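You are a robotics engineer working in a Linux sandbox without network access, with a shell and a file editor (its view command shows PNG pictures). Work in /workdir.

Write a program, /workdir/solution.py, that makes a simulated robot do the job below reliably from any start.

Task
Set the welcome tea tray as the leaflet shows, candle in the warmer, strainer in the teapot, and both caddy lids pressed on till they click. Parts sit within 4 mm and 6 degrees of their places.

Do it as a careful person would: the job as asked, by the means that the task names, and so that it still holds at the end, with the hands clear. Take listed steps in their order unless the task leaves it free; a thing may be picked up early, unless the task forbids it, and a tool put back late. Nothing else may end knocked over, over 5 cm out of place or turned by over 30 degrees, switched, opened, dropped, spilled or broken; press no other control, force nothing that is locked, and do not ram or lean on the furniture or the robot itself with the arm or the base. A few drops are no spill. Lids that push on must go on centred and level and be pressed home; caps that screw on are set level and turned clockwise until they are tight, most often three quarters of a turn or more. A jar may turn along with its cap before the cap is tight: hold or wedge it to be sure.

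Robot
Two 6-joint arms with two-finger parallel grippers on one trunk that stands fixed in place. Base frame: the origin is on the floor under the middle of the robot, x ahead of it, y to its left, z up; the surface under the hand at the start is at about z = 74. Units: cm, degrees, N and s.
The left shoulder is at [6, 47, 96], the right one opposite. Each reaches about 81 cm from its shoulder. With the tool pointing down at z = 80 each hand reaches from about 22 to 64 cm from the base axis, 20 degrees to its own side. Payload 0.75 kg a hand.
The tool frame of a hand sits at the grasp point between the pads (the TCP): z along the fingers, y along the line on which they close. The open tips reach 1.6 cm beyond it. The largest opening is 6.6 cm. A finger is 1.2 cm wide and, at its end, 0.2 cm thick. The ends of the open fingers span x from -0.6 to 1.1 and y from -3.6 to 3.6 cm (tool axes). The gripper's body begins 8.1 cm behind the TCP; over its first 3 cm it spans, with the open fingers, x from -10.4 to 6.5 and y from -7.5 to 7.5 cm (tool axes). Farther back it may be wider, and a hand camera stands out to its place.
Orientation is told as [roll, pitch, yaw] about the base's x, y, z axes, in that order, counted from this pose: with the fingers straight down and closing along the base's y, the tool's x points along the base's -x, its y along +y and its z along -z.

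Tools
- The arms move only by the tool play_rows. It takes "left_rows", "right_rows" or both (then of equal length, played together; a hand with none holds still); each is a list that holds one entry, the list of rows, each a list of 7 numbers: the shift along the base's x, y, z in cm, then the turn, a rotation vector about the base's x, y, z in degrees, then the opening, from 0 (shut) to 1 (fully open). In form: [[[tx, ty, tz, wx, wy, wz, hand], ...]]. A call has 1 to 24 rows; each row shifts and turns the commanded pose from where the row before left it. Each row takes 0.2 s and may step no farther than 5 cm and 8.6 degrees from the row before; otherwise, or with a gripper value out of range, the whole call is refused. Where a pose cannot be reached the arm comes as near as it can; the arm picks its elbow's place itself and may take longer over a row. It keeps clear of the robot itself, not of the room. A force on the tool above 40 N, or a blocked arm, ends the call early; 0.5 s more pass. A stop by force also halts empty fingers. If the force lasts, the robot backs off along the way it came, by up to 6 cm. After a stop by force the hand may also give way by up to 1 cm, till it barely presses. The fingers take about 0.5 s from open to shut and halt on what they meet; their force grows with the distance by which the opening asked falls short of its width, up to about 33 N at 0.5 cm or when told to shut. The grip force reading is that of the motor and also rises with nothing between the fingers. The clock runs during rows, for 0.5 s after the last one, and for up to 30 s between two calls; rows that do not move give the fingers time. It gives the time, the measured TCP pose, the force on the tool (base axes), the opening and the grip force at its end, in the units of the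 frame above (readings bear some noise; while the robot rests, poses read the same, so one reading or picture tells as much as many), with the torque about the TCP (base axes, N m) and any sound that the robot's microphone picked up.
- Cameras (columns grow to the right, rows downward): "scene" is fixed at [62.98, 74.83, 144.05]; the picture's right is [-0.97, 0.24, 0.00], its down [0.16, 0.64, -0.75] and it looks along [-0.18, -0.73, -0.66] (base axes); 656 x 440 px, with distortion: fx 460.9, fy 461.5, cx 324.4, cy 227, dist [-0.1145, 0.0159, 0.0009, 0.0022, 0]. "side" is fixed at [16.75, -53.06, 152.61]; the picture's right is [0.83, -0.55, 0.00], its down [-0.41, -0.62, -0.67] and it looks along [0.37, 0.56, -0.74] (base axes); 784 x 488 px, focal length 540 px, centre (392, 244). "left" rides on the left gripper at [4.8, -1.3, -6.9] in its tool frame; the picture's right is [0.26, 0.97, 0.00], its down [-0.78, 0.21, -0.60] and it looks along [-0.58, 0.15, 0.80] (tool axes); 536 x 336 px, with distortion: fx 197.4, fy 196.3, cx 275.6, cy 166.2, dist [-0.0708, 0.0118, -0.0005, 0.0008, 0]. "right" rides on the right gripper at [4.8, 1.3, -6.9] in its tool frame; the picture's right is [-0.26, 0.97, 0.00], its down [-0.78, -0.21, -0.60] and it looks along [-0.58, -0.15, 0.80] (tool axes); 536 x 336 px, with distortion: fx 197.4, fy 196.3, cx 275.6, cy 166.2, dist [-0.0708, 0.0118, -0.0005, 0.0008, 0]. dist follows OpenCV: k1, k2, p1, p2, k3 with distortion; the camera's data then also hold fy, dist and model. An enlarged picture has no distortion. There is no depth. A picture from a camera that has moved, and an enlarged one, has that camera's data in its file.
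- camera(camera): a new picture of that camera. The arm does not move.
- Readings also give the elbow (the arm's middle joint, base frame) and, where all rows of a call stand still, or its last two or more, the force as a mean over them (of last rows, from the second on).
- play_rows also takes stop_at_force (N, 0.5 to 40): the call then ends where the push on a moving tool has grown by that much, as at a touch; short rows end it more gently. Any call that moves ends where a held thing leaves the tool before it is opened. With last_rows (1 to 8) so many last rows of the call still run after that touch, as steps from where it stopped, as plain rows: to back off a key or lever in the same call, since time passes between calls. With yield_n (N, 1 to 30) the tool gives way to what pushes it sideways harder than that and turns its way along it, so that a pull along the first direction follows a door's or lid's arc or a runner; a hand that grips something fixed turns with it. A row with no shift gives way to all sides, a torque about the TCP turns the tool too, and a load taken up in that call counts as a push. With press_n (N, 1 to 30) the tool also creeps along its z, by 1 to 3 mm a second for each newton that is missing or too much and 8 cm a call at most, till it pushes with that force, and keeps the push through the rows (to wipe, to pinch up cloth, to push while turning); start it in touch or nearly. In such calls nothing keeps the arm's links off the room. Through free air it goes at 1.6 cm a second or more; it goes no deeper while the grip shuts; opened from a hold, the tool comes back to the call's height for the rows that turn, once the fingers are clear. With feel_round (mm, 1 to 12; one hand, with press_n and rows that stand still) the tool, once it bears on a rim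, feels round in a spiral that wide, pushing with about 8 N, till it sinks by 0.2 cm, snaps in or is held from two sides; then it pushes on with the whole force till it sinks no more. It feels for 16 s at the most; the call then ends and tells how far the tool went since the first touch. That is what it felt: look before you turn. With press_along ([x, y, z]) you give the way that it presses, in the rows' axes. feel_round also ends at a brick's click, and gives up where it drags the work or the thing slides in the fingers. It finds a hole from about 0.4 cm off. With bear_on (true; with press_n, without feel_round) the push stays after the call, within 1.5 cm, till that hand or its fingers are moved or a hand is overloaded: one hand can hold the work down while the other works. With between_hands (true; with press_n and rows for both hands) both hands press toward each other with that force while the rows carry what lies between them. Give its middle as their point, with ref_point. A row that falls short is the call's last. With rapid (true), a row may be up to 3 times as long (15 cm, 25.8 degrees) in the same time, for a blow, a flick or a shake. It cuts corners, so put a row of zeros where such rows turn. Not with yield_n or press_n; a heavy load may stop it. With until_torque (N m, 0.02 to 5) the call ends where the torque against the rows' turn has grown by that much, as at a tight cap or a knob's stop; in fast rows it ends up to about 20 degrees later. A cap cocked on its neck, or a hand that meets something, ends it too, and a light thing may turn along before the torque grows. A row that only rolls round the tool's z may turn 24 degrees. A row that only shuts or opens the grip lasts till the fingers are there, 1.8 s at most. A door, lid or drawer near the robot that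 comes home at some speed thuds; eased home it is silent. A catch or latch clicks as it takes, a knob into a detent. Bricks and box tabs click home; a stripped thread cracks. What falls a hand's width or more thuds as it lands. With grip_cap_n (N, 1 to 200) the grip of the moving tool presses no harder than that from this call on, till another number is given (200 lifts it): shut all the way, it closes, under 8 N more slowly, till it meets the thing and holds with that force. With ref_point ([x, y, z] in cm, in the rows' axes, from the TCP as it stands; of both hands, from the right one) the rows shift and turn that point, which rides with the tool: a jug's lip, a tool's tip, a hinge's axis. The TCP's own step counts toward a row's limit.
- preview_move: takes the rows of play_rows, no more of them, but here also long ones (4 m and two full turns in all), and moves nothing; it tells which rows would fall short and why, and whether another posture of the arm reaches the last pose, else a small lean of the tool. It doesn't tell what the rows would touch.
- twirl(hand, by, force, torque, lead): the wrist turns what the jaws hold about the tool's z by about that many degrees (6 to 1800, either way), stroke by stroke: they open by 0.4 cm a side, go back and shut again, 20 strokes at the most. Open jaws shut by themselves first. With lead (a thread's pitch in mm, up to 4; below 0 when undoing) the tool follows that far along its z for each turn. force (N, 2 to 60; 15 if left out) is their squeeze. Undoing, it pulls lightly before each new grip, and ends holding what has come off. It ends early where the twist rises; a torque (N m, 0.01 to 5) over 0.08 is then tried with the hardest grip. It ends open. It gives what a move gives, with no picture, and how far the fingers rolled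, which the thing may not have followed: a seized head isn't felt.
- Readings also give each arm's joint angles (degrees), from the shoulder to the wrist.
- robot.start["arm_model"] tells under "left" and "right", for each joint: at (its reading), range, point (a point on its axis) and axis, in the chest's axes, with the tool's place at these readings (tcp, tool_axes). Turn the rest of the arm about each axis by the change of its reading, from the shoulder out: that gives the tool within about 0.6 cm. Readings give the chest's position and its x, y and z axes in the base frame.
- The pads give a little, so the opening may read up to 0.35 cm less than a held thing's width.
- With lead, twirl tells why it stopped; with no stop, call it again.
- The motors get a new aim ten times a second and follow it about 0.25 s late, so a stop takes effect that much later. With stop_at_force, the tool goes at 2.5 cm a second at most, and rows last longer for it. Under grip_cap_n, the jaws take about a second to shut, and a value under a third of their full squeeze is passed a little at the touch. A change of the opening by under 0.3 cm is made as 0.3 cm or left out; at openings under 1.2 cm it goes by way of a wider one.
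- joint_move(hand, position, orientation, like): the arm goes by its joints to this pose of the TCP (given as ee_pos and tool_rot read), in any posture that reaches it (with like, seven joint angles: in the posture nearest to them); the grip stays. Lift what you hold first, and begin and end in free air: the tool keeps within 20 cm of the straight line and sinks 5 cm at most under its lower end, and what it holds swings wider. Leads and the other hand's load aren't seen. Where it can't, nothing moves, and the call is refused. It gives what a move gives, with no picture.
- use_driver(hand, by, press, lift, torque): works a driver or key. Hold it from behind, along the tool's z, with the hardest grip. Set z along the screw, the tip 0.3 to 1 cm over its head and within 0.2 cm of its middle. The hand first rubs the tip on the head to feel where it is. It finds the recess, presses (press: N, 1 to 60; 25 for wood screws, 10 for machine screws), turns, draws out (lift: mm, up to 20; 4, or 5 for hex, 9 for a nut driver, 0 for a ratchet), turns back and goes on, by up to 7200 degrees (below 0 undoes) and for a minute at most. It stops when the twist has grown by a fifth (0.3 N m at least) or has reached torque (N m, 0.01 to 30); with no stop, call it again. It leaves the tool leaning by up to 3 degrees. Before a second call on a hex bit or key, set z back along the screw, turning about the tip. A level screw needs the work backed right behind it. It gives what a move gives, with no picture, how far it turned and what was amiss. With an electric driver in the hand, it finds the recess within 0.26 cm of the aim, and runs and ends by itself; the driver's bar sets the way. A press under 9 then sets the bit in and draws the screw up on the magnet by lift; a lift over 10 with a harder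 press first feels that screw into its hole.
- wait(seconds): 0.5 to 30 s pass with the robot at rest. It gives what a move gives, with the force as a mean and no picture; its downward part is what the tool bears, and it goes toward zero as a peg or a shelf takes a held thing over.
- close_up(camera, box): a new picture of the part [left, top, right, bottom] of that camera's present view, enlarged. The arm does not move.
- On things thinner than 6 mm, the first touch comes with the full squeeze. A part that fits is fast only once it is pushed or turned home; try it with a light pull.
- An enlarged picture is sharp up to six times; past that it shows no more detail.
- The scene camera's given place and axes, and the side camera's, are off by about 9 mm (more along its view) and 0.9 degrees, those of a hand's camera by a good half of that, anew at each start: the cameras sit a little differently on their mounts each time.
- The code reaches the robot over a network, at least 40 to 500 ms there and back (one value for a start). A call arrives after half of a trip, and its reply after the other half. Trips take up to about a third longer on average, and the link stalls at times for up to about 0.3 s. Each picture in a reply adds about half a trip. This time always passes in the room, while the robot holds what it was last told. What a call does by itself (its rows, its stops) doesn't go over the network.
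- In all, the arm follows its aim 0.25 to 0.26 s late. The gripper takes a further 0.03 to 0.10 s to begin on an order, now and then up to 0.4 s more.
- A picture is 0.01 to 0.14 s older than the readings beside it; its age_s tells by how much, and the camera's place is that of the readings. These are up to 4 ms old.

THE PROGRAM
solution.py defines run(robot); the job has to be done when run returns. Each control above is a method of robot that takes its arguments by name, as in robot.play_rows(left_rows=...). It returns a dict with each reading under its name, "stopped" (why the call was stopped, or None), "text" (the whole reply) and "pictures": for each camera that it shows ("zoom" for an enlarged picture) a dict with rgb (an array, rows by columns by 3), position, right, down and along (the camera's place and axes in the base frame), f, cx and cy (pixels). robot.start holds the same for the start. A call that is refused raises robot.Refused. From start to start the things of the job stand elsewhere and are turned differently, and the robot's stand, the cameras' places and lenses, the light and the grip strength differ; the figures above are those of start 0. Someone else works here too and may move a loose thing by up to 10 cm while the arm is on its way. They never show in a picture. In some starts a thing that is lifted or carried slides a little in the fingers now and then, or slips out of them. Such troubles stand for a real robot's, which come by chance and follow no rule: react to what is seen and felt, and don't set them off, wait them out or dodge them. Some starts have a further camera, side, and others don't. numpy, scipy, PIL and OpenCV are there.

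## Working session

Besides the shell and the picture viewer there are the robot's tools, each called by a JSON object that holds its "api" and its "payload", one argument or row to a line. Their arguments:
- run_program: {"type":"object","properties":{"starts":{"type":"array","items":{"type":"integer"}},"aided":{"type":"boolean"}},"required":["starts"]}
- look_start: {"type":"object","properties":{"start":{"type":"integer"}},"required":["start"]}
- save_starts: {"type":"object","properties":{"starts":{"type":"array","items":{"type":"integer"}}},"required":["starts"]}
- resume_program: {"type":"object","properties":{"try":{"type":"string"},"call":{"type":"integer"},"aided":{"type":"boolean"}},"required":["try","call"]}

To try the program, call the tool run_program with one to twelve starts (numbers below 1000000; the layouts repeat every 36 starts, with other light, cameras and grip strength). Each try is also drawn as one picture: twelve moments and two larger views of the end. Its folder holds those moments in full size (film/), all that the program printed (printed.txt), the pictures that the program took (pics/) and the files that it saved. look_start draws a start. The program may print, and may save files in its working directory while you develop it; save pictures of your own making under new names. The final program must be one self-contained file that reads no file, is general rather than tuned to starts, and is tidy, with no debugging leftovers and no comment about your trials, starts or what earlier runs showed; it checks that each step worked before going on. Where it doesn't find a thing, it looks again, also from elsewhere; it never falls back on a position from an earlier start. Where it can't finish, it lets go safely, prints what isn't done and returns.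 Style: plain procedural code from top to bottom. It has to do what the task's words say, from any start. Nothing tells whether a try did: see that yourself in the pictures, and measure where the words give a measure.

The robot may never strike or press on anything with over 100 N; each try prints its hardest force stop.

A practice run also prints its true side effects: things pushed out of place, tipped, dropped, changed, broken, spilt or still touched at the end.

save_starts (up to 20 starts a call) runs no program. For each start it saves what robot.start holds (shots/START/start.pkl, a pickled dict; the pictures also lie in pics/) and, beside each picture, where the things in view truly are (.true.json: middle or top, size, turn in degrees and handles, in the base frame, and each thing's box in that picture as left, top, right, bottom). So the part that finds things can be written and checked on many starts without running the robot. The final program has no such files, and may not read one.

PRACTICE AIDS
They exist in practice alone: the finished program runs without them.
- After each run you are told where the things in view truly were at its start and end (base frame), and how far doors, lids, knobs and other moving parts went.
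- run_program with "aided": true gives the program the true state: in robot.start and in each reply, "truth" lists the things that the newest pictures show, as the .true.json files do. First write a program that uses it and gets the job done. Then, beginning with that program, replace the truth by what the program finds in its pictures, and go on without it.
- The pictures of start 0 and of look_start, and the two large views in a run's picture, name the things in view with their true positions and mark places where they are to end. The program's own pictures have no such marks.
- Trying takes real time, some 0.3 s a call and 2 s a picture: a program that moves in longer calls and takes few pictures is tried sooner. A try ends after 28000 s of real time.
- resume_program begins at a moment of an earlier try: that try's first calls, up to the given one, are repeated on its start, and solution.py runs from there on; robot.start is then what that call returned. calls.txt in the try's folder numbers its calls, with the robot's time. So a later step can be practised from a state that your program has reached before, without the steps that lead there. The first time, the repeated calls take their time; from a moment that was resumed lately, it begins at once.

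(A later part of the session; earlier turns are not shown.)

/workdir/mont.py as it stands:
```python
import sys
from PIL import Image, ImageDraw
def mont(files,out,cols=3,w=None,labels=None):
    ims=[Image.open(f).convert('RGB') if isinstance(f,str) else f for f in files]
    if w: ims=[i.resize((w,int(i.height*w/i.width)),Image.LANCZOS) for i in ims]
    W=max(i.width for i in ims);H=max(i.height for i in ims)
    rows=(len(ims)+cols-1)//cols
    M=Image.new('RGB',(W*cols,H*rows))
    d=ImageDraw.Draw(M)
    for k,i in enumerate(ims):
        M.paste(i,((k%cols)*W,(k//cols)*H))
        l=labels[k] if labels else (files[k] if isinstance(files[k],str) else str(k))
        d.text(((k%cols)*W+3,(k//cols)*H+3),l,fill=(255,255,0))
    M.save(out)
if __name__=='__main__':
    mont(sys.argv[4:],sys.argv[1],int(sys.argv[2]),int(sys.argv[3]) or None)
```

View /workdir/runs/013_start16/film.png

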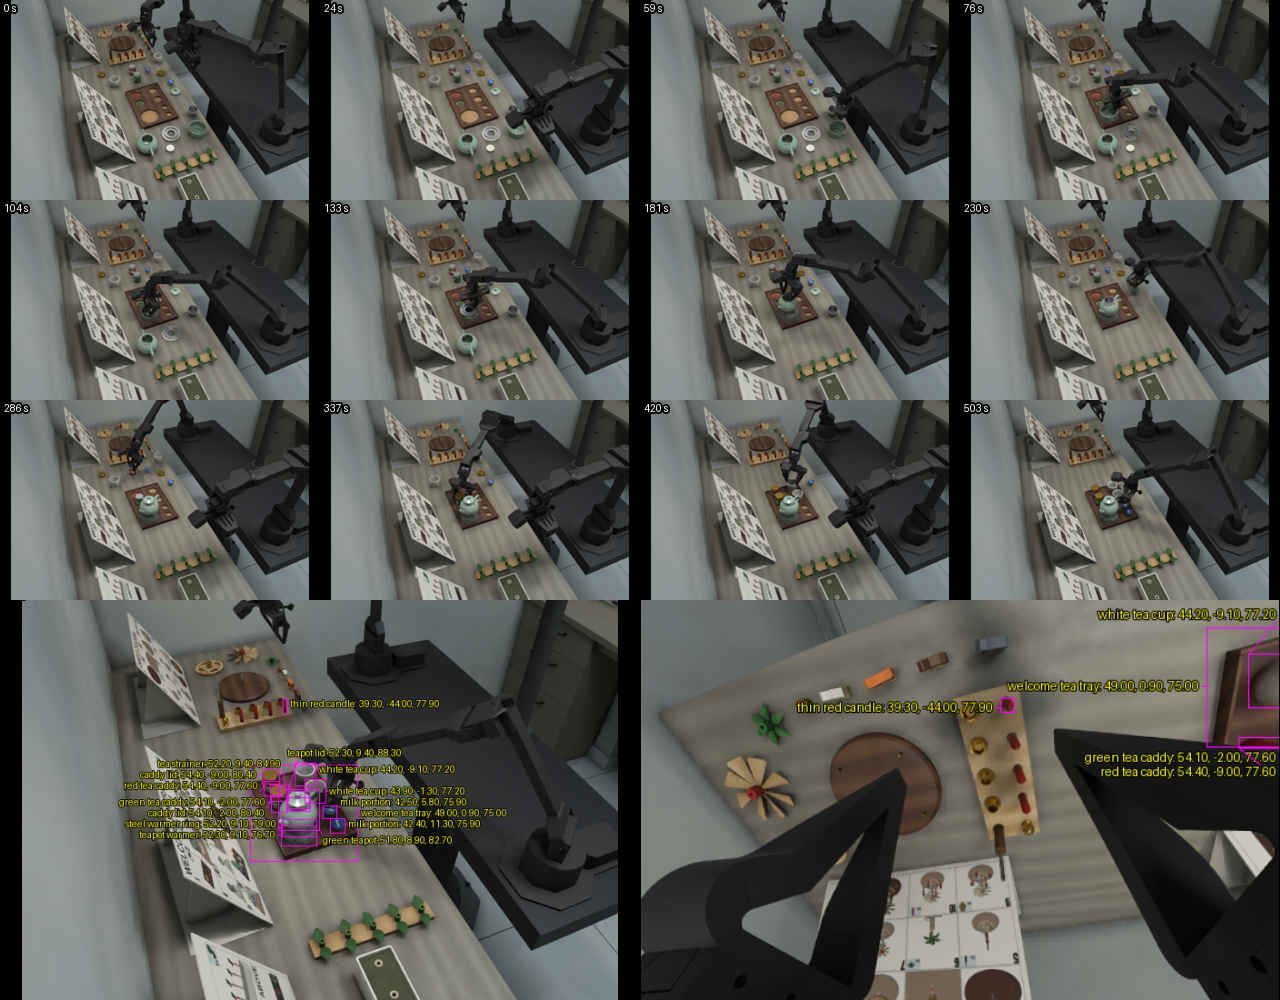

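```bash
cd /workdir; ls; wc -l src/*.py *.py; cat build.py devtail.py dev.py
```

```text
an4.py
an4b.py
an5.py
an5b.py
build.py
dev.py
devtail.py
exp1.py
exp2.py
exp3.py
exp4.py
exp5.py
exp6.py
fitprof.py
geo_fit.py
kin.py
lay.py
mont.py
old
pics
runs
shots
solution.py
src
start0
t_plan.py
t_plan2.py
t_survey.py
    77 src/a_base.py
   170 src/b_shapes.py
   226 src/c_edges.py
   189 src/d_arms.py
   131 src/e_world.py
   187 src/f_find.py
   159 src/g_plan.py
    60 src/h_survey.py
   130 src/i_hands.py
    50 src/j_task.py
     6 an4.py
     8 an4b.py
    11 an5.py
    10 an5b.py
     5 build.py
    31 dev.py
    33 devtail.py
    53 exp1.py
    68 exp2.py
    22 exp3.py
    29 exp4.py
    33 exp5.py
    23 exp6.py
    49 fitprof.py
    41 geo_fit.py
    28 kin.py
    17 lay.py
    16 mont.py
  1414 solution.py
    28 t_plan.py
    15 t_plan2.py
    30 t_survey.py
  3349 total
import glob,sys
parts=[open(f).read() for f in sorted(glob.glob('/workdir/src/[a-y]_*.py'))]
s=''.join(parts)
for extra in sys.argv[1:]: s+='\n\n'+open(extra).read()
open('/workdir/solution.py','w').write(s); compile(s,'solution.py','exec'); print(len(s.split('\n')),'lines')
import pickle, time
np.set_printoptions(precision=2,suppress=True,linewidth=200,floatmode="fixed")
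DEV={"calls":0,"truth":None,"t":0,"snaps":[],"moves":[],"log":None,"t0":time.time()}
NAMES={'welcome tea tray':'tray','teapot warmer':'warmer','warmer candle':'candle','steel warmer ring':'ring','green teapot':'teapot','tea strainer':'strainer','teapot lid':'lid','white tea cup':'cup','milk portion':'milk','green tea caddy':'caddy','red tea caddy':'caddy','caddy lid':'cap'}
def note(*a):
    if DEV["log"] is None: DEV["log"]=open("log.txt","w")
    DEV["log"].write("%d|"%DEV["calls"]+" ".join(map(str,a))+"\n"); DEV["log"].flush()
def snapshot(view):
    with open("snaps.pkl","ab") as f:
        pickle.dump(dict(call=view["call"],hand=view["hand"],pose=view["pose"],q=view["q"],read=view["read"],tool=view["tool"],found=view.get("found"),truth=view["truth"],
            arm={k:v for k,v in ARMS[view["hand"]].items()},things={n:dict(t) for n,t in THINGS.items()},
            world=dict(WORLD) if view.get("found") is not None else None,arms={h:dict(a) for h,a in ARMS.items()}),f)
class Spy:
    def __init__(self,robot): self.robot,self.Refused,self.start=robot,robot.Refused,robot.start
    def __getattr__(self,name):
        def call(**k):
            r=getattr(self.robot,name)(**k); DEV["calls"]+=1
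            if name=="camera": DEV["truth"]=r.get("truth")
            else:
                extra=[l for l in r["text"].split("\n") if l and not l.startswith(("left","right","chest","t:"))]
                if extra or r["stopped"]: note("      >>",r["stopped"],extra)
                with open("moves.pkl","ab") as f: pickle.dump(dict(call=DEV["calls"],name=name,k=k,aims={h:a.get("aim") for h,a in ARMS.items()},r={a:b for a,b in r.items() if a not in("text","pictures","truth")}),f)
            return r
        return call
_take_view=take_view
def take_view(robot,hand):
    v=_take_view(robot,hand); v["call"]=DEV["calls"]; v["truth"]=DEV["truth"]; return v
_run=run
def run(robot):
    try: _run(Spy(robot))
    except Exception:
        import traceback; note(traceback.format_exc()); raise
    finally: note("real %.0f cpu %.0f"%(time.time()-DEV["t0"],time.process_time()))
import glob,json,pickle,time,os,sys
for _f in sorted(glob.glob('/workdir/src/[a-y]_*.py')): exec(compile(open(_f).read(),_f,'exec'))
from mont import mont
from PIL import Image
np.set_printoptions(precision=2,suppress=True,linewidth=220)
KIND={'welcome tea tray':'tray','teapot warmer':'warmer','warmer candle':'candle','steel warmer ring':'ring','green teapot':'teapot','tea strainer':'strainer','teapot lid':'lid','white tea cup':'cup','milk portion':'milk','green tea caddy':'caddy','red tea caddy':'caddy','caddy lid':'cap'}
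def load_pic(path):
    d=json.load(open(path[:-4]+'.json')); d['rgb']=cv2.imread(path)[:,:,::-1].copy(); return d
def load(path): return make_view(load_pic(path))
def from_truth(L):
    out=[]
    for t in L:
        if t['name'] not in KIND: continue
        k=KIND[t['name']]; x,y,z=t['centre']; T=upright(x,y,t['foot_top_z'][0],t['yaw'])
        if k=='teapot': T[:3,3]-=T[:3,0]*0.5
        nm=t['name'].split()[0] if k=='caddy' else k
        if k in('cup','milk','cap'): nm+=' %d'%(1+sum(o['kind']==k for o in out))
        out.append(dict(kind=k,name=nm,pose=T))
    return out
def truth(s):
    from lay import things
    return from_truth(things(s%36))
def draw(view,things,zoom=2,crop=None,dots=True):
    im=cv2.resize(view['rgb'],None,fx=zoom,fy=zoom,interpolation=cv2.INTER_CUBIC)
    for t in things:
        P,N=outline(view,t,things,5 if dots else 4)
        if not len(P): continue
        for u in (project(view,P)+.5)*zoom-.5: cv2.circle(im,(int(u[0]*16),int(u[1]*16)),12,(255,0,255),-1,cv2.LINE_AA,4)
    if crop is not None: im=im[int(crop[1]*zoom):int(crop[3]*zoom),int(crop[0]*zoom):int(crop[2]*zoom)]
    return Image.fromarray(im)
ON=[.1,.1,.02,.05,.05,.01]
```

```bash
cd /workdir; cat src/a_base.py src/b_shapes.py src/c_edges.py
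```

```text
import collections
import functools

import cv2
import numpy as np
from scipy.spatial.transform import Rotation

# Units: cm, degrees, N. Poses are 4 x 4 matrices in the base frame.

TABLE = 74.0
UP = np.array([0.0, 0.0, 1.0])


# ------------------------------------------------------------------ poses

def pose(R=np.eye(3), p=(0, 0, 0)):
    T = np.zeros(np.shape(R)[:-2] + (4, 4))
    T[..., :3, :3], T[..., :3, 3], T[..., 3, 3] = R, p, 1
    return T


def rot(axis, degrees):
    c, s = np.cos(np.radians(degrees)), np.sin(np.radians(degrees))
    i, j, k = (0, 1, 2) if axis == "z" else (2, 0, 1)
    R = np.zeros(np.shape(degrees) + (3, 3))
    R[..., i, i], R[..., i, j], R[..., j, i], R[..., j, j], R[..., k, k] = c, -s, s, c, 1
    return R


def inverse(T):
    return pose(T[:3, :3].T, -T[:3, :3].T @ T[:3, 3])


def apply(T, points):
    """Points moved by one pose, or a list of points moved by each of several poses."""
    return points @ T[..., :3, :3].swapaxes(-1, -2) + (T[:3, 3] if T.ndim == 2 else T[..., None, :3, 3])


def nudged(T, step):
    """T shifted by step[:3] and turned about its own origin by the rotation vector step[3:]."""
    return pose(Rotation.from_rotvec(step[3:], degrees=True).as_matrix() @ T[:3, :3], T[:3, 3] + step[:3])


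def difference(A, B):
    """The step that takes B to A."""
    return np.r_[A[:3, 3] - B[:3, 3], Rotation.from_matrix(A[:3, :3] @ B[:3, :3].T).as_rotvec(degrees=True)]


def unit(v):
    return v / (np.linalg.norm(v, axis=-1, keepdims=True) + 1e-12)


def heading(v):
    return np.degrees(np.arctan2(v[1], v[0]))


def wrap(degrees):
    return (degrees + 180) % 360 - 180


def lean(T):
    return np.degrees(np.arccos(np.clip(T[2, 2], -1, 1)))


def upright(x, y, z=TABLE, yaw=0.0):
    return pose(rot("z", yaw), (x, y, z))



def raised(T, height):
    return pose(T[..., :3, :3], T[..., :3, 3] + UP * height)


def levelled(T):
    """T turned about its origin, the shortest way, till its z points up."""
    turn = unit(np.cross(T[:3, 2], UP)) * lean(T)
    return nudged(T, np.r_[0, 0, 0, turn])

# ------------------------------------------------------------------ the parts
# Cross sections as (radius, height over the foot), from the foot's middle outward and up.
# A third number marks a corner that shows as a circle in pictures.

PROFILES = {
    "warmer": [(0, 0), (4.5, 0), (4.59, 0.08, 1), (4.59, 4.12, 1), (4.53, 4.2), (4.24, 4.2, 1), (4.22, 4.1),
               (4.22, 0.8, 1), (2.02, 0.8, 1), (2.0, 0.4, 1), (0, 0.4)],
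    "candle": [(0, 0), (1.82, 0), (1.89, 0.05, 1), (1.89, 1.6, 1), (0, 1.6)],
    "ring": [(3.9, 0), (4.1, 0), (4.1, 0.7), (4.6, 0.7), (4.6, 0.87, 1), (3.35, 0.87, 1), (3.35, 1.7, 1),
             (3.16, 1.7, 1), (3.1, 1.6), (3.1, 0.87, 1), (1.98, 0.87, 1), (1.98, 0.7), (3.9, 0.7)],
    "teapot": [(0, 0), (3.0, 0), (3.0, 0.8), (3.9, 1.5), (4.54, 2.5), (4.78, 3.6), (4.66, 4.75), (4.15, 5.82),
               (3.46, 6.65), (3.0, 6.93), (3.0, 7.4, 1), (2.56, 7.4, 1), (2.56, 6.5), (4.2, 3.6), (2.6, 1.0), (0, 1.0)],
    "strainer": [(0, 0), (2.25, 0), (2.35, 0.18, 1), (2.35, 4.0), (3.0, 4.0), (3.0, 4.18, 1), (2.46, 4.18),
                 (2.46, 5.0, 1), (2.19, 5.0, 1), (2.19, 0.2), (0, 0.2)],
    "lid": [(0, 0), (2.1, 0), (2.1, 0.7), (2.7, 0.7, 1), (2.7, 1.0, 1), (0.72, 1.6), (0.8, 2.8, 1), (0.5, 3.1, 1),
            (0, 3.1)],
    "caddy": [(0, 0), (2.12, 0), (2.19, 0.08, 1), (2.19, 4.74, 1), (2.08, 4.76), (2.02, 5.9), (1.97, 6.0, 1), (0, 6.0)],
    "cap": [(2.15, 0), (2.35, 0, 1), (2.35, 1.46, 1), (2.21, 1.6, 1), (0, 1.6), (0, 1.4), (2.15, 1.4)],
    "cup": [(0, 0), (2.0, 0), (2.09, 0.1, 1), (2.09, 1.05), (2.68, 1.96), (2.89, 5.2, 1), (2.59, 5.2, 1), (2.4, 2.2),
            (1.8, 1.3), (0, 1.3)],
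    "milk": [(0, 0), (1.35, 0, 1), (1.7, 2.42), (1.82, 2.42), (1.82, 2.5, 1), (0, 2.5)],
}
# The teapot's handle and spout as tubes in its x-z plane: (x, z, radius). The handle points along x.
TUBES = [[(4.3, 5.6, 0.5), (6.3, 5.9, 0.5), (7.4, 5.3, 0.5), (7.8, 4.2, 0.5), (7.3, 3.0, 0.5), (6.0, 2.4, 0.5),
          (4.4, 2.2, 0.5)],
         [(-4.4, 3.4, 0.9), (-6.0, 4.8, 0.68), (-6.7, 7.0, 0.45)]]

# The tray: x along its length, from the warmer's end to the caddies' end.
TRAY_HALF, TRAY_RIM, TRAY_TOP, TRAY_DECK, TRAY_FLOOR = (14.6, 10.1), 0.55, 2.1, 1.56, 0.82
RECESSES = {"warmer": (-8.03, 3.6, 4.68), "green": (3.03, 5.03, 2.28), "red": (10.13, 5.03, 2.28),
            "cup 1": (2.02, -5.2, 2.19), "cup 2": (9.92, -5.2, 2.19),
            "milk 1": (-10.85, -6.2, 1.55), "milk 2": (-5.23, -6.2, 1.55)}
DOT = 1.62
GRAIN = 0.04

# A finger in the tool frame. Cross sections: z, x from and to, inner and outer face beyond half the opening.
FINGER = np.array([(1.6, -0.12, 0.98, -0.05, 0.15), (-3.3, -1.95, 1.9, 0.4, 2.4), (-4.7, -2.6, 2.9, 0.55, 2.85),
                   (-7.2, -2.3, 2.3, 0.7, 2.85)])
# Its three edges that the hand's camera sees against the background.
FINGER_EDGES = np.array([[(-0.14, -0.08, 1.6), (-2.32, 0.52, -4.43)], [(0.76, 0.18, 1.6), (1.52, 1.72, -2.06)],
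                         [(-0.1, -0.07, 1.6), (1.0, -0.06, 1.6)]])
# The rest of the hand as balls (x, y, z, radius): rail, motor, wrist, camera, and the box on its stalk.
BALLS = np.array([(x, y, -8.4, 1.4) for x in (-1.7, 1.7) for y in np.linspace(-6.4, 6.4, 7)]
                 + [(-1.3, 0, -11.5, 3.2), (0, 0, -15.5, 3.2), (0, 0, -20, 4.0)]
                 + [(5.3, y, -8.1, 1.1) for y in (-1.3, 1.3)]
                 + [(x, y, z, 1.4) for x, z in ((-5.5, -12), (-8, -11.7), (-10.1, -10.8)) for y in (-1.1, 1.1)])
OPEN = 6.6


def section(kind):
    return np.array([corner[:2] for corner in PROFILES[kind]], float)


@functools.cache
def extent(kind):
    """Radius and height of the upright cylinder that holds the thing."""
    if kind == "tray":
        return float(np.hypot(*TRAY_HALF)), TRAY_TOP
    radius, height = section(kind).max(0)
    return (8.4 if kind == "teapot" else radius), height


@functools.cache
def depth_table(kind, roofed):
    """Signed distance to the surface, by height and radius, with a border of 1 cm."""
    size = np.ceil((section(kind).max(0) + 2) / GRAIN).astype(int)
    full = np.zeros(size[::-1], np.uint8)
    cv2.fillPoly(full, [np.round((section(kind) + (0, 1)) / GRAIN).astype(np.int32)], 1)
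    table = (cv2.distanceTransform(1 - full, cv2.DIST_L2, 5) - cv2.distanceTransform(full, cv2.DIST_L2, 5)) * GRAIN
    return np.minimum.accumulate(table[::-1])[::-1] if roofed else table


def tube_distance(tube, P):
    best = np.full(P.shape[:-1], np.inf)
    for (x0, z0, r0), (x1, z1, r1) in zip(tube, tube[1:]):
        dx, dz = P[..., 0] - x0, P[..., 2] - z0
        t = np.clip((dx * (x1 - x0) + dz * (z1 - z0)) / ((x1 - x0) ** 2 + (z1 - z0) ** 2), 0, 1)
        gap = np.sqrt((dx - t * (x1 - x0)) ** 2 + P[..., 1] ** 2 + (dz - t * (z1 - z0)) ** 2)
        best = np.minimum(best, gap - r0 - t * (r1 - r0))
    return best


def distance(kind, P, roofed=False):
    """Signed distance from points in the thing's frame to its surface. Roofed, all below an overhang is inside."""
    if kind == "tray":
        x, y, z = P[..., 0], P[..., 1], P[..., 2]
        out = np.maximum(abs(x) - TRAY_HALF[0], abs(y) - TRAY_HALF[1])
        hole = functools.reduce(np.maximum, [r - np.hypot(x - u, y - v) for u, v, r in RECESSES.values()])
        hollow = np.minimum(np.maximum(z - TRAY_DECK, np.minimum(hole, z - TRAY_FLOOR)), -out - TRAY_RIM)
        return np.maximum(np.maximum(out, z - TRAY_TOP), hollow)
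    table = depth_table(kind, roofed)
    r, z = np.hypot(P[..., 0], P[..., 1]) / GRAIN, (P[..., 2] + 1) / GRAIN
    i, j = np.clip(z, 0, table.shape[0] - 1), np.minimum(r, table.shape[1] - 1)
    gap = table[np.rint(i).astype(int), np.rint(j).astype(int)] + np.hypot(z - i, r - j) * GRAIN * 0.8
    if kind == "teapot":
        for tube in TUBES:
            for floor in (-np.inf, 5.0, 6.8) if roofed else (-np.inf,):
                gap = np.minimum(gap, tube_distance(tube, np.maximum(P, (-np.inf, -np.inf, floor))))
    return gap


def circle(x, y, z, radius, step):
    a = np.linspace(0, 2 * np.pi, int(np.clip(2 * np.pi * radius / step, 10, 110)), endpoint=False)
    return (np.c_[x + radius * np.cos(a), y + radius * np.sin(a), np.full(len(a), z)],
            np.c_[-np.sin(a), np.cos(a), np.zeros(len(a))])


def along(a, b, step):
    count = int(np.clip(np.linalg.norm(np.subtract(b, a)) / step, 1, 60))
    return a + np.outer((np.arange(count) + 0.5) / count, np.subtract(b, a))


def tray_edges(eye, step):
    parts = []
    for name, (u, v, r) in RECESSES.items():
        parts += [circle(u, v, TRAY_DECK, r, step), circle(u, v, TRAY_FLOOR, r, step)]
        if name in ("green", "red"):
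            parts.append(circle(u, v, TRAY_FLOOR + 0.02, DOT, step))
    corners = np.array([(1, 1), (-1, 1), (-1, -1), (1, -1), (1, 1)]) * TRAY_HALF
    for a, b in zip(corners, corners[1:]):
        facing = unit(a + b) @ (eye[:2] - a) > 0
        line = along(np.r_[a, 0 if facing else TRAY_TOP], np.r_[b, 0 if facing else TRAY_TOP], 1.5 * step)
        parts.append((line, np.tile(unit(np.r_[b - a, 0]), (len(line), 1))))
    return parts


def round_edges(kind, eye, step):
    parts = [circle(0, 0, corner[1], corner[0], step) for corner in PROFILES[kind] if len(corner) == 3]
    points, reach, bearing = section(kind), np.hypot(eye[0], eye[1]), np.arctan2(eye[1], eye[0])
    top = points[:, 1].argmax()
    for k in range(1, top):
        a, b = points[k], points[k + 1]
        if b[1] - a[1] < 0.3:
            continue
        rz = along(a, b, step)
        slope = np.tile(unit(b - a), (len(rz), 1))
        if kind == "teapot" and 2 <= k <= top - 3:
            t = np.linalg.norm(rz - a, axis=1, keepdims=True) / np.linalg.norm(b - a)
            slope = unit((1 - t) * unit(b - points[k - 1]) + t * unit(points[k + 2] - a))
        cosine = (slope[:, 1] * rz[:, 0] - slope[:, 0] * (rz[:, 1] - eye[2])) / (slope[:, 1] * reach + 1e-9)
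        rz, slope, cosine = (w[abs(cosine) < 0.98] for w in (rz, slope, cosine))
        for side in (-1, 1):
            c, s = np.cos(bearing + side * np.arccos(cosine)), np.sin(bearing + side * np.arccos(cosine))
            parts.append((np.c_[rz[:, 0] * c, rz[:, 0] * s, rz[:, 1]],
                          np.c_[slope[:, 0] * c, slope[:, 0] * s, slope[:, 1]]))
    for tube in TUBES if kind == "teapot" else []:
        for a, b in zip(tube, tube[1:]):
            xzr = along(a, b, step)
            middle = np.c_[xzr[:, 0], np.zeros(len(xzr)), xzr[:, 1]]
            way = np.tile(unit(np.array([b[0] - a[0], 0, b[1] - a[1]])), (len(xzr), 1))
            across = unit(np.cross(way, middle - eye)) * xzr[:, 2:]
            parts += [(middle + across, way), (middle - across, way)]
    return parts


def finger_edges(step):
    parts = []
    for side in (-1, 1):
        for a, b in (FINGER_EDGES + (0, OPEN / 2, 0)) * (1, side, 1):
            line = along(a, b, step)
            parts.append((line, np.tile(unit(b - a), (len(line), 1))))
    return parts


def finger_sections(heights, width):
    """The corners of both fingers' cross sections at these heights: (finger, height, corner, xyz)."""
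    x0, x1, y0, y1 = (np.interp(-heights, -FINGER[:, 0], FINGER[:, k]) for k in range(1, 5))
    corners = np.array([(x, y + width / 2, heights) for x, y in ((x0, y0), (x1, y0), (x1, y1), (x0, y1))])
    return np.array([corners.transpose(2, 0, 1) * (1, side, 1) for side in (-1, 1)])

# ------------------------------------------------------------------ pictures and edges
# A thing is a dict with "name", "kind" and "pose". A view is a picture with the pose of its camera.

FAR = 500.0


def make_view(picture):
    axes = np.array([picture["right"], picture["down"], picture["along"]], float).T
    rgb = np.ascontiguousarray(picture["rgb"], np.uint8)
    read = pose(Rotation.from_matrix(axes).as_matrix(), picture["position"])
    return {"rgb": rgb, "read": read, "pose": read.copy(), "f": picture["f"],
            "scale": np.array([picture["f"], picture.get("fy") or picture["f"]]),
            "centre": np.array([picture["cx"], picture["cy"]]),
            "dist": np.zeros(5) if picture.get("dist") is None else np.array(picture["dist"], float),
            "log": cv2.GaussianBlur(np.log(rgb.astype(np.float32) + 25), (0, 0), 0.7),
            "fingers": np.full(rgb.shape[:2], FAR, np.float32)}


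def to_pixels(view, local):
    """Pixels of points given in the camera's frame; far outside the picture where they are not in front."""
    depth = np.maximum(local[..., 2], 0.1)
    x, y = local[..., 0] / depth, local[..., 1] / depth
    k1, k2, p1, p2, k3 = view["dist"]
    r2 = np.minimum(x * x + y * y, 4.0)
    k = np.maximum(1 + r2 * (k1 + r2 * (k2 + r2 * k3)), 0.7)
    bent = np.stack([x * k + 2 * p1 * x * y + p2 * (r2 + 2 * x * x), y * k + p1 * (r2 + 2 * y * y) + 2 * p2 * x * y], -1)
    return bent * view["scale"] + view["centre"] - 0.5


def project(view, points):
    return to_pixels(view, apply(inverse(view["pose"]), points))


def in_picture(view, pixels, border=0):
    height, width = view["rgb"].shape[:2]
    return ((pixels[..., 0] >= border) & (pixels[..., 0] <= width - 1 - border)
            & (pixels[..., 1] >= border) & (pixels[..., 1] <= height - 1 - border))


def lookup(image, pixels):
    """Image values at an array of pixels."""
    flat = pixels.reshape(-1, 2).astype(np.float32)
    padded = np.zeros((len(flat) // 1024 + 1, 1024, 2), np.float32)
    padded.reshape(-1, 2)[:len(flat)] = flat
    values = cv2.remap(image, padded, None, cv2.INTER_LINEAR, borderMode=cv2.BORDER_REPLICATE)
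    return values.reshape(padded.size // 2, -1)[:len(flat)].reshape(pixels.shape[:-1] + image.shape[2:])


def draw_fingers(view, mount, width):
    """Notes for each pixel of a hand's view how far away the finger is that shows there."""
    sections = apply(inverse(mount), finger_sections(np.linspace(1.6, -7.2, 23), width))
    for piece in np.concatenate([sections[:, :-1], sections[:, 1:]], 2).swapaxes(0, 1).reshape(-1, 8, 3):
        if piece[:, 2].min() > 0.5:
            hull = cv2.convexHull(np.rint(to_pixels(view, piece)).astype(np.int32))
            cv2.fillConvexPoly(view["fingers"], hull, float(np.linalg.norm(piece, axis=1).mean() - 0.3))
    view["fingers"] = cv2.erode(view["fingers"], np.ones((7, 7), np.uint8))


def in_sight(view, points, pixels):
    """Which points lie in the picture and are not behind the fingers."""
    return in_picture(view, pixels, 1) & (lookup(view["fingers"], pixels)
                                          > np.linalg.norm(points - view["pose"][:3, 3], axis=-1))


def hidden(points, eye, things):
    """Which of the points lie behind one of the things, seen from the eye."""
    ways, lengths = unit(eye - points), np.linalg.norm(eye - points, axis=1)
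    blocked = np.zeros(len(points), bool)
    for thing in things:
        radius, height = extent(thing["kind"])
        back = inverse(thing["pose"])
        P, W = apply(back, points), ways @ back[:3, :3].T
        middle = np.array([0, 0, height / 2])
        nearest = np.einsum("ij,ij->i", middle - P, W)
        half = radius ** 2 + height ** 2 / 4 - ((P + nearest[:, None] * W - middle) ** 2).sum(1)
        half = np.sqrt(np.maximum(half, 0))
        t, end = np.maximum(nearest - half, 0.12), np.minimum(nearest + half, lengths)
        live = np.flatnonzero((t < end) & ~blocked)
        for _ in range(40):
            if not len(live):
                break
            gap = distance(thing["kind"], P[live] + t[live, None] * W[live])
            blocked[live[gap < -0.06]] = True
            t[live] += np.maximum(gap, 0.12)
            live = live[(gap >= -0.06) & (t[live] < end[live])]
    return blocked


def outline(view, thing, things, spacing=4.0):
    """The thing's edges that this view can see: points, and normals square to edge and line of sight."""
    eye, kind = view["pose"][:3, 3], thing["kind"]
    local_eye = apply(inverse(thing["pose"]), eye)
    step = spacing * max(np.linalg.norm(local_eye) - 2, 6) / view["f"]
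    parts = (finger_edges(step) if kind == "fingers" else tray_edges(local_eye, step) if kind == "tray"
             else round_edges(kind, local_eye, step))
    points = apply(thing["pose"], np.vstack([p for p, _ in parts]))
    normals = np.cross(np.vstack([t for _, t in parts]) @ thing["pose"][:3, :3].T, unit(points - eye))
    keep = in_sight(view, points, project(view, points)) & (np.linalg.norm(normals, axis=1) > 0.25)
    points, normals = points[keep], unit(normals[keep])
    if kind != "fingers" and len(points):
        keep = ~hidden(points, eye, [thing] + [other for other in things if other is not thing])
        points, normals = points[keep], normals[keep]
    return points, normals


def find_edges(view, points, normals, reach):
    """Searches across each edge point. Gives the best few offsets in pixels, their weights and a pixel's size."""
    depth = np.linalg.norm(points - view["pose"][:3, 3], axis=1, keepdims=True)
    pixels = project(view, points)
    across = project(view, points + normals * depth / view["f"]) - pixels
    size = depth[:, 0] / np.linalg.norm(across, axis=1) / view["f"]
    across = unit(across)
    offsets = np.arange(-reach - 1.5, reach + 1.6, 0.5)
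    line = pixels[:, None] + offsets[None, :, None] * across[:, None]
    side = across[:, None, ::-1] * (-1, 1)
    values = lookup(view["log"], line) + lookup(view["log"], line + side) + lookup(view["log"], line - side)
    slope = np.linalg.norm(values[:, 2:] - values[:, :-2], axis=2) / 3
    before, here, after = slope[:, :-2], slope[:, 1:-1], slope[:, 2:]
    strength = np.where((here > before) & (here >= after) & in_sight(view, points[:, None], line[:, 2:-2]), here, 0)
    where = offsets[2:-2] + 0.25 * (before - after) / np.minimum(before - 2 * here + after, -1e-9)
    best = np.argsort(-strength, axis=1)[:, :4]
    strength, where = np.take_along_axis(strength, best, 1), np.take_along_axis(where, best, 1)
    weight = strength ** 2 / (strength ** 2 + 0.04 ** 2)
    return where * (weight > 0), weight, size


def fit_edges(view, shown, things, loose, expected, doubt, reaches=(4, 2)):
    """Moves the loose items (things, or the view itself) till the edges of the shown things fit the picture.

    expected and doubt are the items' poses and their joint covariance as known before. Gives the covariance
    afterwards and, by name, the share of each shown thing's edge points that were found and their number.
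    """
    slots = {id(item): slice(6 * k, 6 * k + 6) for k, item in enumerate(loose)}
    prior, found = np.linalg.inv(doubt), {}
    for reach in reaches:
        blocks = []
        for thing in shown:
            points, normals = outline(view, thing, things)
            if len(points) < 6:
                continue
            where, weight, size = find_edges(view, points, normals, reach)
            J = np.zeros((len(points), len(prior)))
            for item, sign in ((view, -1), (thing, 1)):
                if id(item) in slots:
                    lever = np.radians(np.cross(points - item["pose"][:3, 3], normals))
                    J[:, slots[id(item)]] = sign * np.c_[normals, lever] / size[:, None]
            trust = np.full(len(points), min(1, 60 / len(points)) ** 0.5 / 4)
            blocks.append((J, where, weight, trust, thing["name"]))
        if not blocks:
            break
        J, where, weight, trust = (np.concatenate([block[k] for block in blocks]) for k in range(4))
        start = np.concatenate([difference(item["pose"], before) for item, before in zip(loose, expected)])
        step, finest = np.zeros(len(prior)), max(reach / 6, 0.5)
        for sigma in np.r_[np.geomspace(reach / 2, finest, 6), finest, finest]:
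            miss = where - (J @ step)[:, None]
            share = weight ** 2 * np.exp(-0.5 * (miss / sigma) ** 2)
            share *= (trust / (share.sum(1) + 0.12) / sigma ** 2)[:, None]
            A = (J * share.sum(1, keepdims=True)).T @ J + prior
            step += np.linalg.solve(A, J.T @ (share * miss).sum(1) - prior @ (start + step))
        doubt = np.linalg.inv(A)
        for item in loose:
            item["pose"] = nudged(item["pose"], step[slots[id(item)]])
        found = {name: (float(((abs(where - (J @ step)[:, None]) < 1.0) * weight).max(1).mean()), len(J))
                 for J, where, weight, _, name in blocks}
    return doubt, found


def edge_distances(view):
    """For eight edge directions, how far each pixel is from an edge that runs that way."""
    if "edges" not in view:
        smooth = cv2.GaussianBlur(view["log"], (0, 0), 0.6)
        gx, gy = cv2.Sobel(smooth, -1, 1, 0) / 8, cv2.Sobel(smooth, -1, 0, 1) / 8
        xx, yy, xy = (gx * gx).sum(2), (gy * gy).sum(2), (gx * gy).sum(2)
        angle, size = 0.5 * np.arctan2(2 * xy, xx - yy), np.sqrt(xx + yy)
        gx, gy = (np.clip(size * w * 20000, -32000, 32000).astype(np.int16) for w in (np.cos(angle), np.sin(angle)))
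        edge = cv2.Canny(gx, gy, 400, 900, L2gradient=True) > 0
        maps = [cv2.distanceTransform((~(edge & (abs(np.sin(angle - k * np.pi / 8)) < 0.36))).astype(np.uint8),
                                      cv2.DIST_L2, 3) for k in range(8)]
        view["edges"] = np.minimum(np.array(maps), 60).astype(np.float16)
    return view["edges"]


def match_scores(view, local, directions, sigma):
    """How well sets of edge points (set, point, xyz in the camera's frame) lie on edges of the picture."""
    pixels = to_pixels(view, local)
    inside = in_picture(view, pixels)
    index = np.where(inside[..., None], pixels + 0.5, 0).astype(int)
    gap = edge_distances(view)[directions, index[..., 1], index[..., 0]].astype(np.float32)
    inside &= view["fingers"][index[..., 1], index[..., 0]] > np.linalg.norm(local, axis=-1)
    return np.where(inside, 1 / (1 + (gap / sigma) ** 2), 0.3)


def edge_directions(view, points, normals):
    eye = view["pose"][:3, 3]
    way = project(view, points + 0.01 * np.cross(normals, unit(points - eye))) - project(view, points)
    return np.rint(np.arctan2(way[:, 0], -way[:, 1]) * 8 / np.pi).astype(int) % 8


def search(view, item, shown, things, doubt, tries=800):
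    """Coarse search for the pose of the view or of one thing, as far afield as the covariance says."""
    edges = [outline(view, thing, things, 7.0) for thing in shown]
    points, normals = np.vstack([p for p, _ in edges]), np.vstack([n for _, n in edges])
    if len(points) < 12:
        return 0.0
    random = np.random.default_rng(0)
    pick = random.permutation(len(points))[:160]
    points, directions = points[pick], edge_directions(view, points[pick], normals[pick])
    root = np.linalg.cholesky(doubt)
    origin, back = item["pose"][:3, 3], inverse(view["pose"])
    draws = random.standard_normal((2 * tries, 6)) * 1.2
    draws[0] = 0
    for sigma, width in ((4.0, 0.45), (3.0, 0.25), (2.2, 0.14), (1.6, 0.08), (1.3, 0.04), (1.2, 0)):
        steps = draws @ root.T
        turns = Rotation.from_rotvec(steps[:, 3:], degrees=True).as_matrix()
        if item is view:
            moved = (points - origin - steps[:, None, :3]) @ turns + origin
        else:
            moved = (points - origin) @ turns.transpose(0, 2, 1) + origin + steps[:, None, :3]
        scores = match_scores(view, apply(back, moved), directions, sigma).mean(1)
        order = np.argsort(0.003 * (draws ** 2).sum(1) - scores)
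        best = draws[order[:30]]
        draws = np.vstack([best, best[random.integers(30, size=tries) * random.integers(31, size=tries) // 30]
                           + random.standard_normal((tries, 6)) * width * random.uniform(0.3, 1.5, (tries, 1))])
    item["pose"] = nudged(item["pose"], steps[order[0]])
    return float(scores[order[0]])
```

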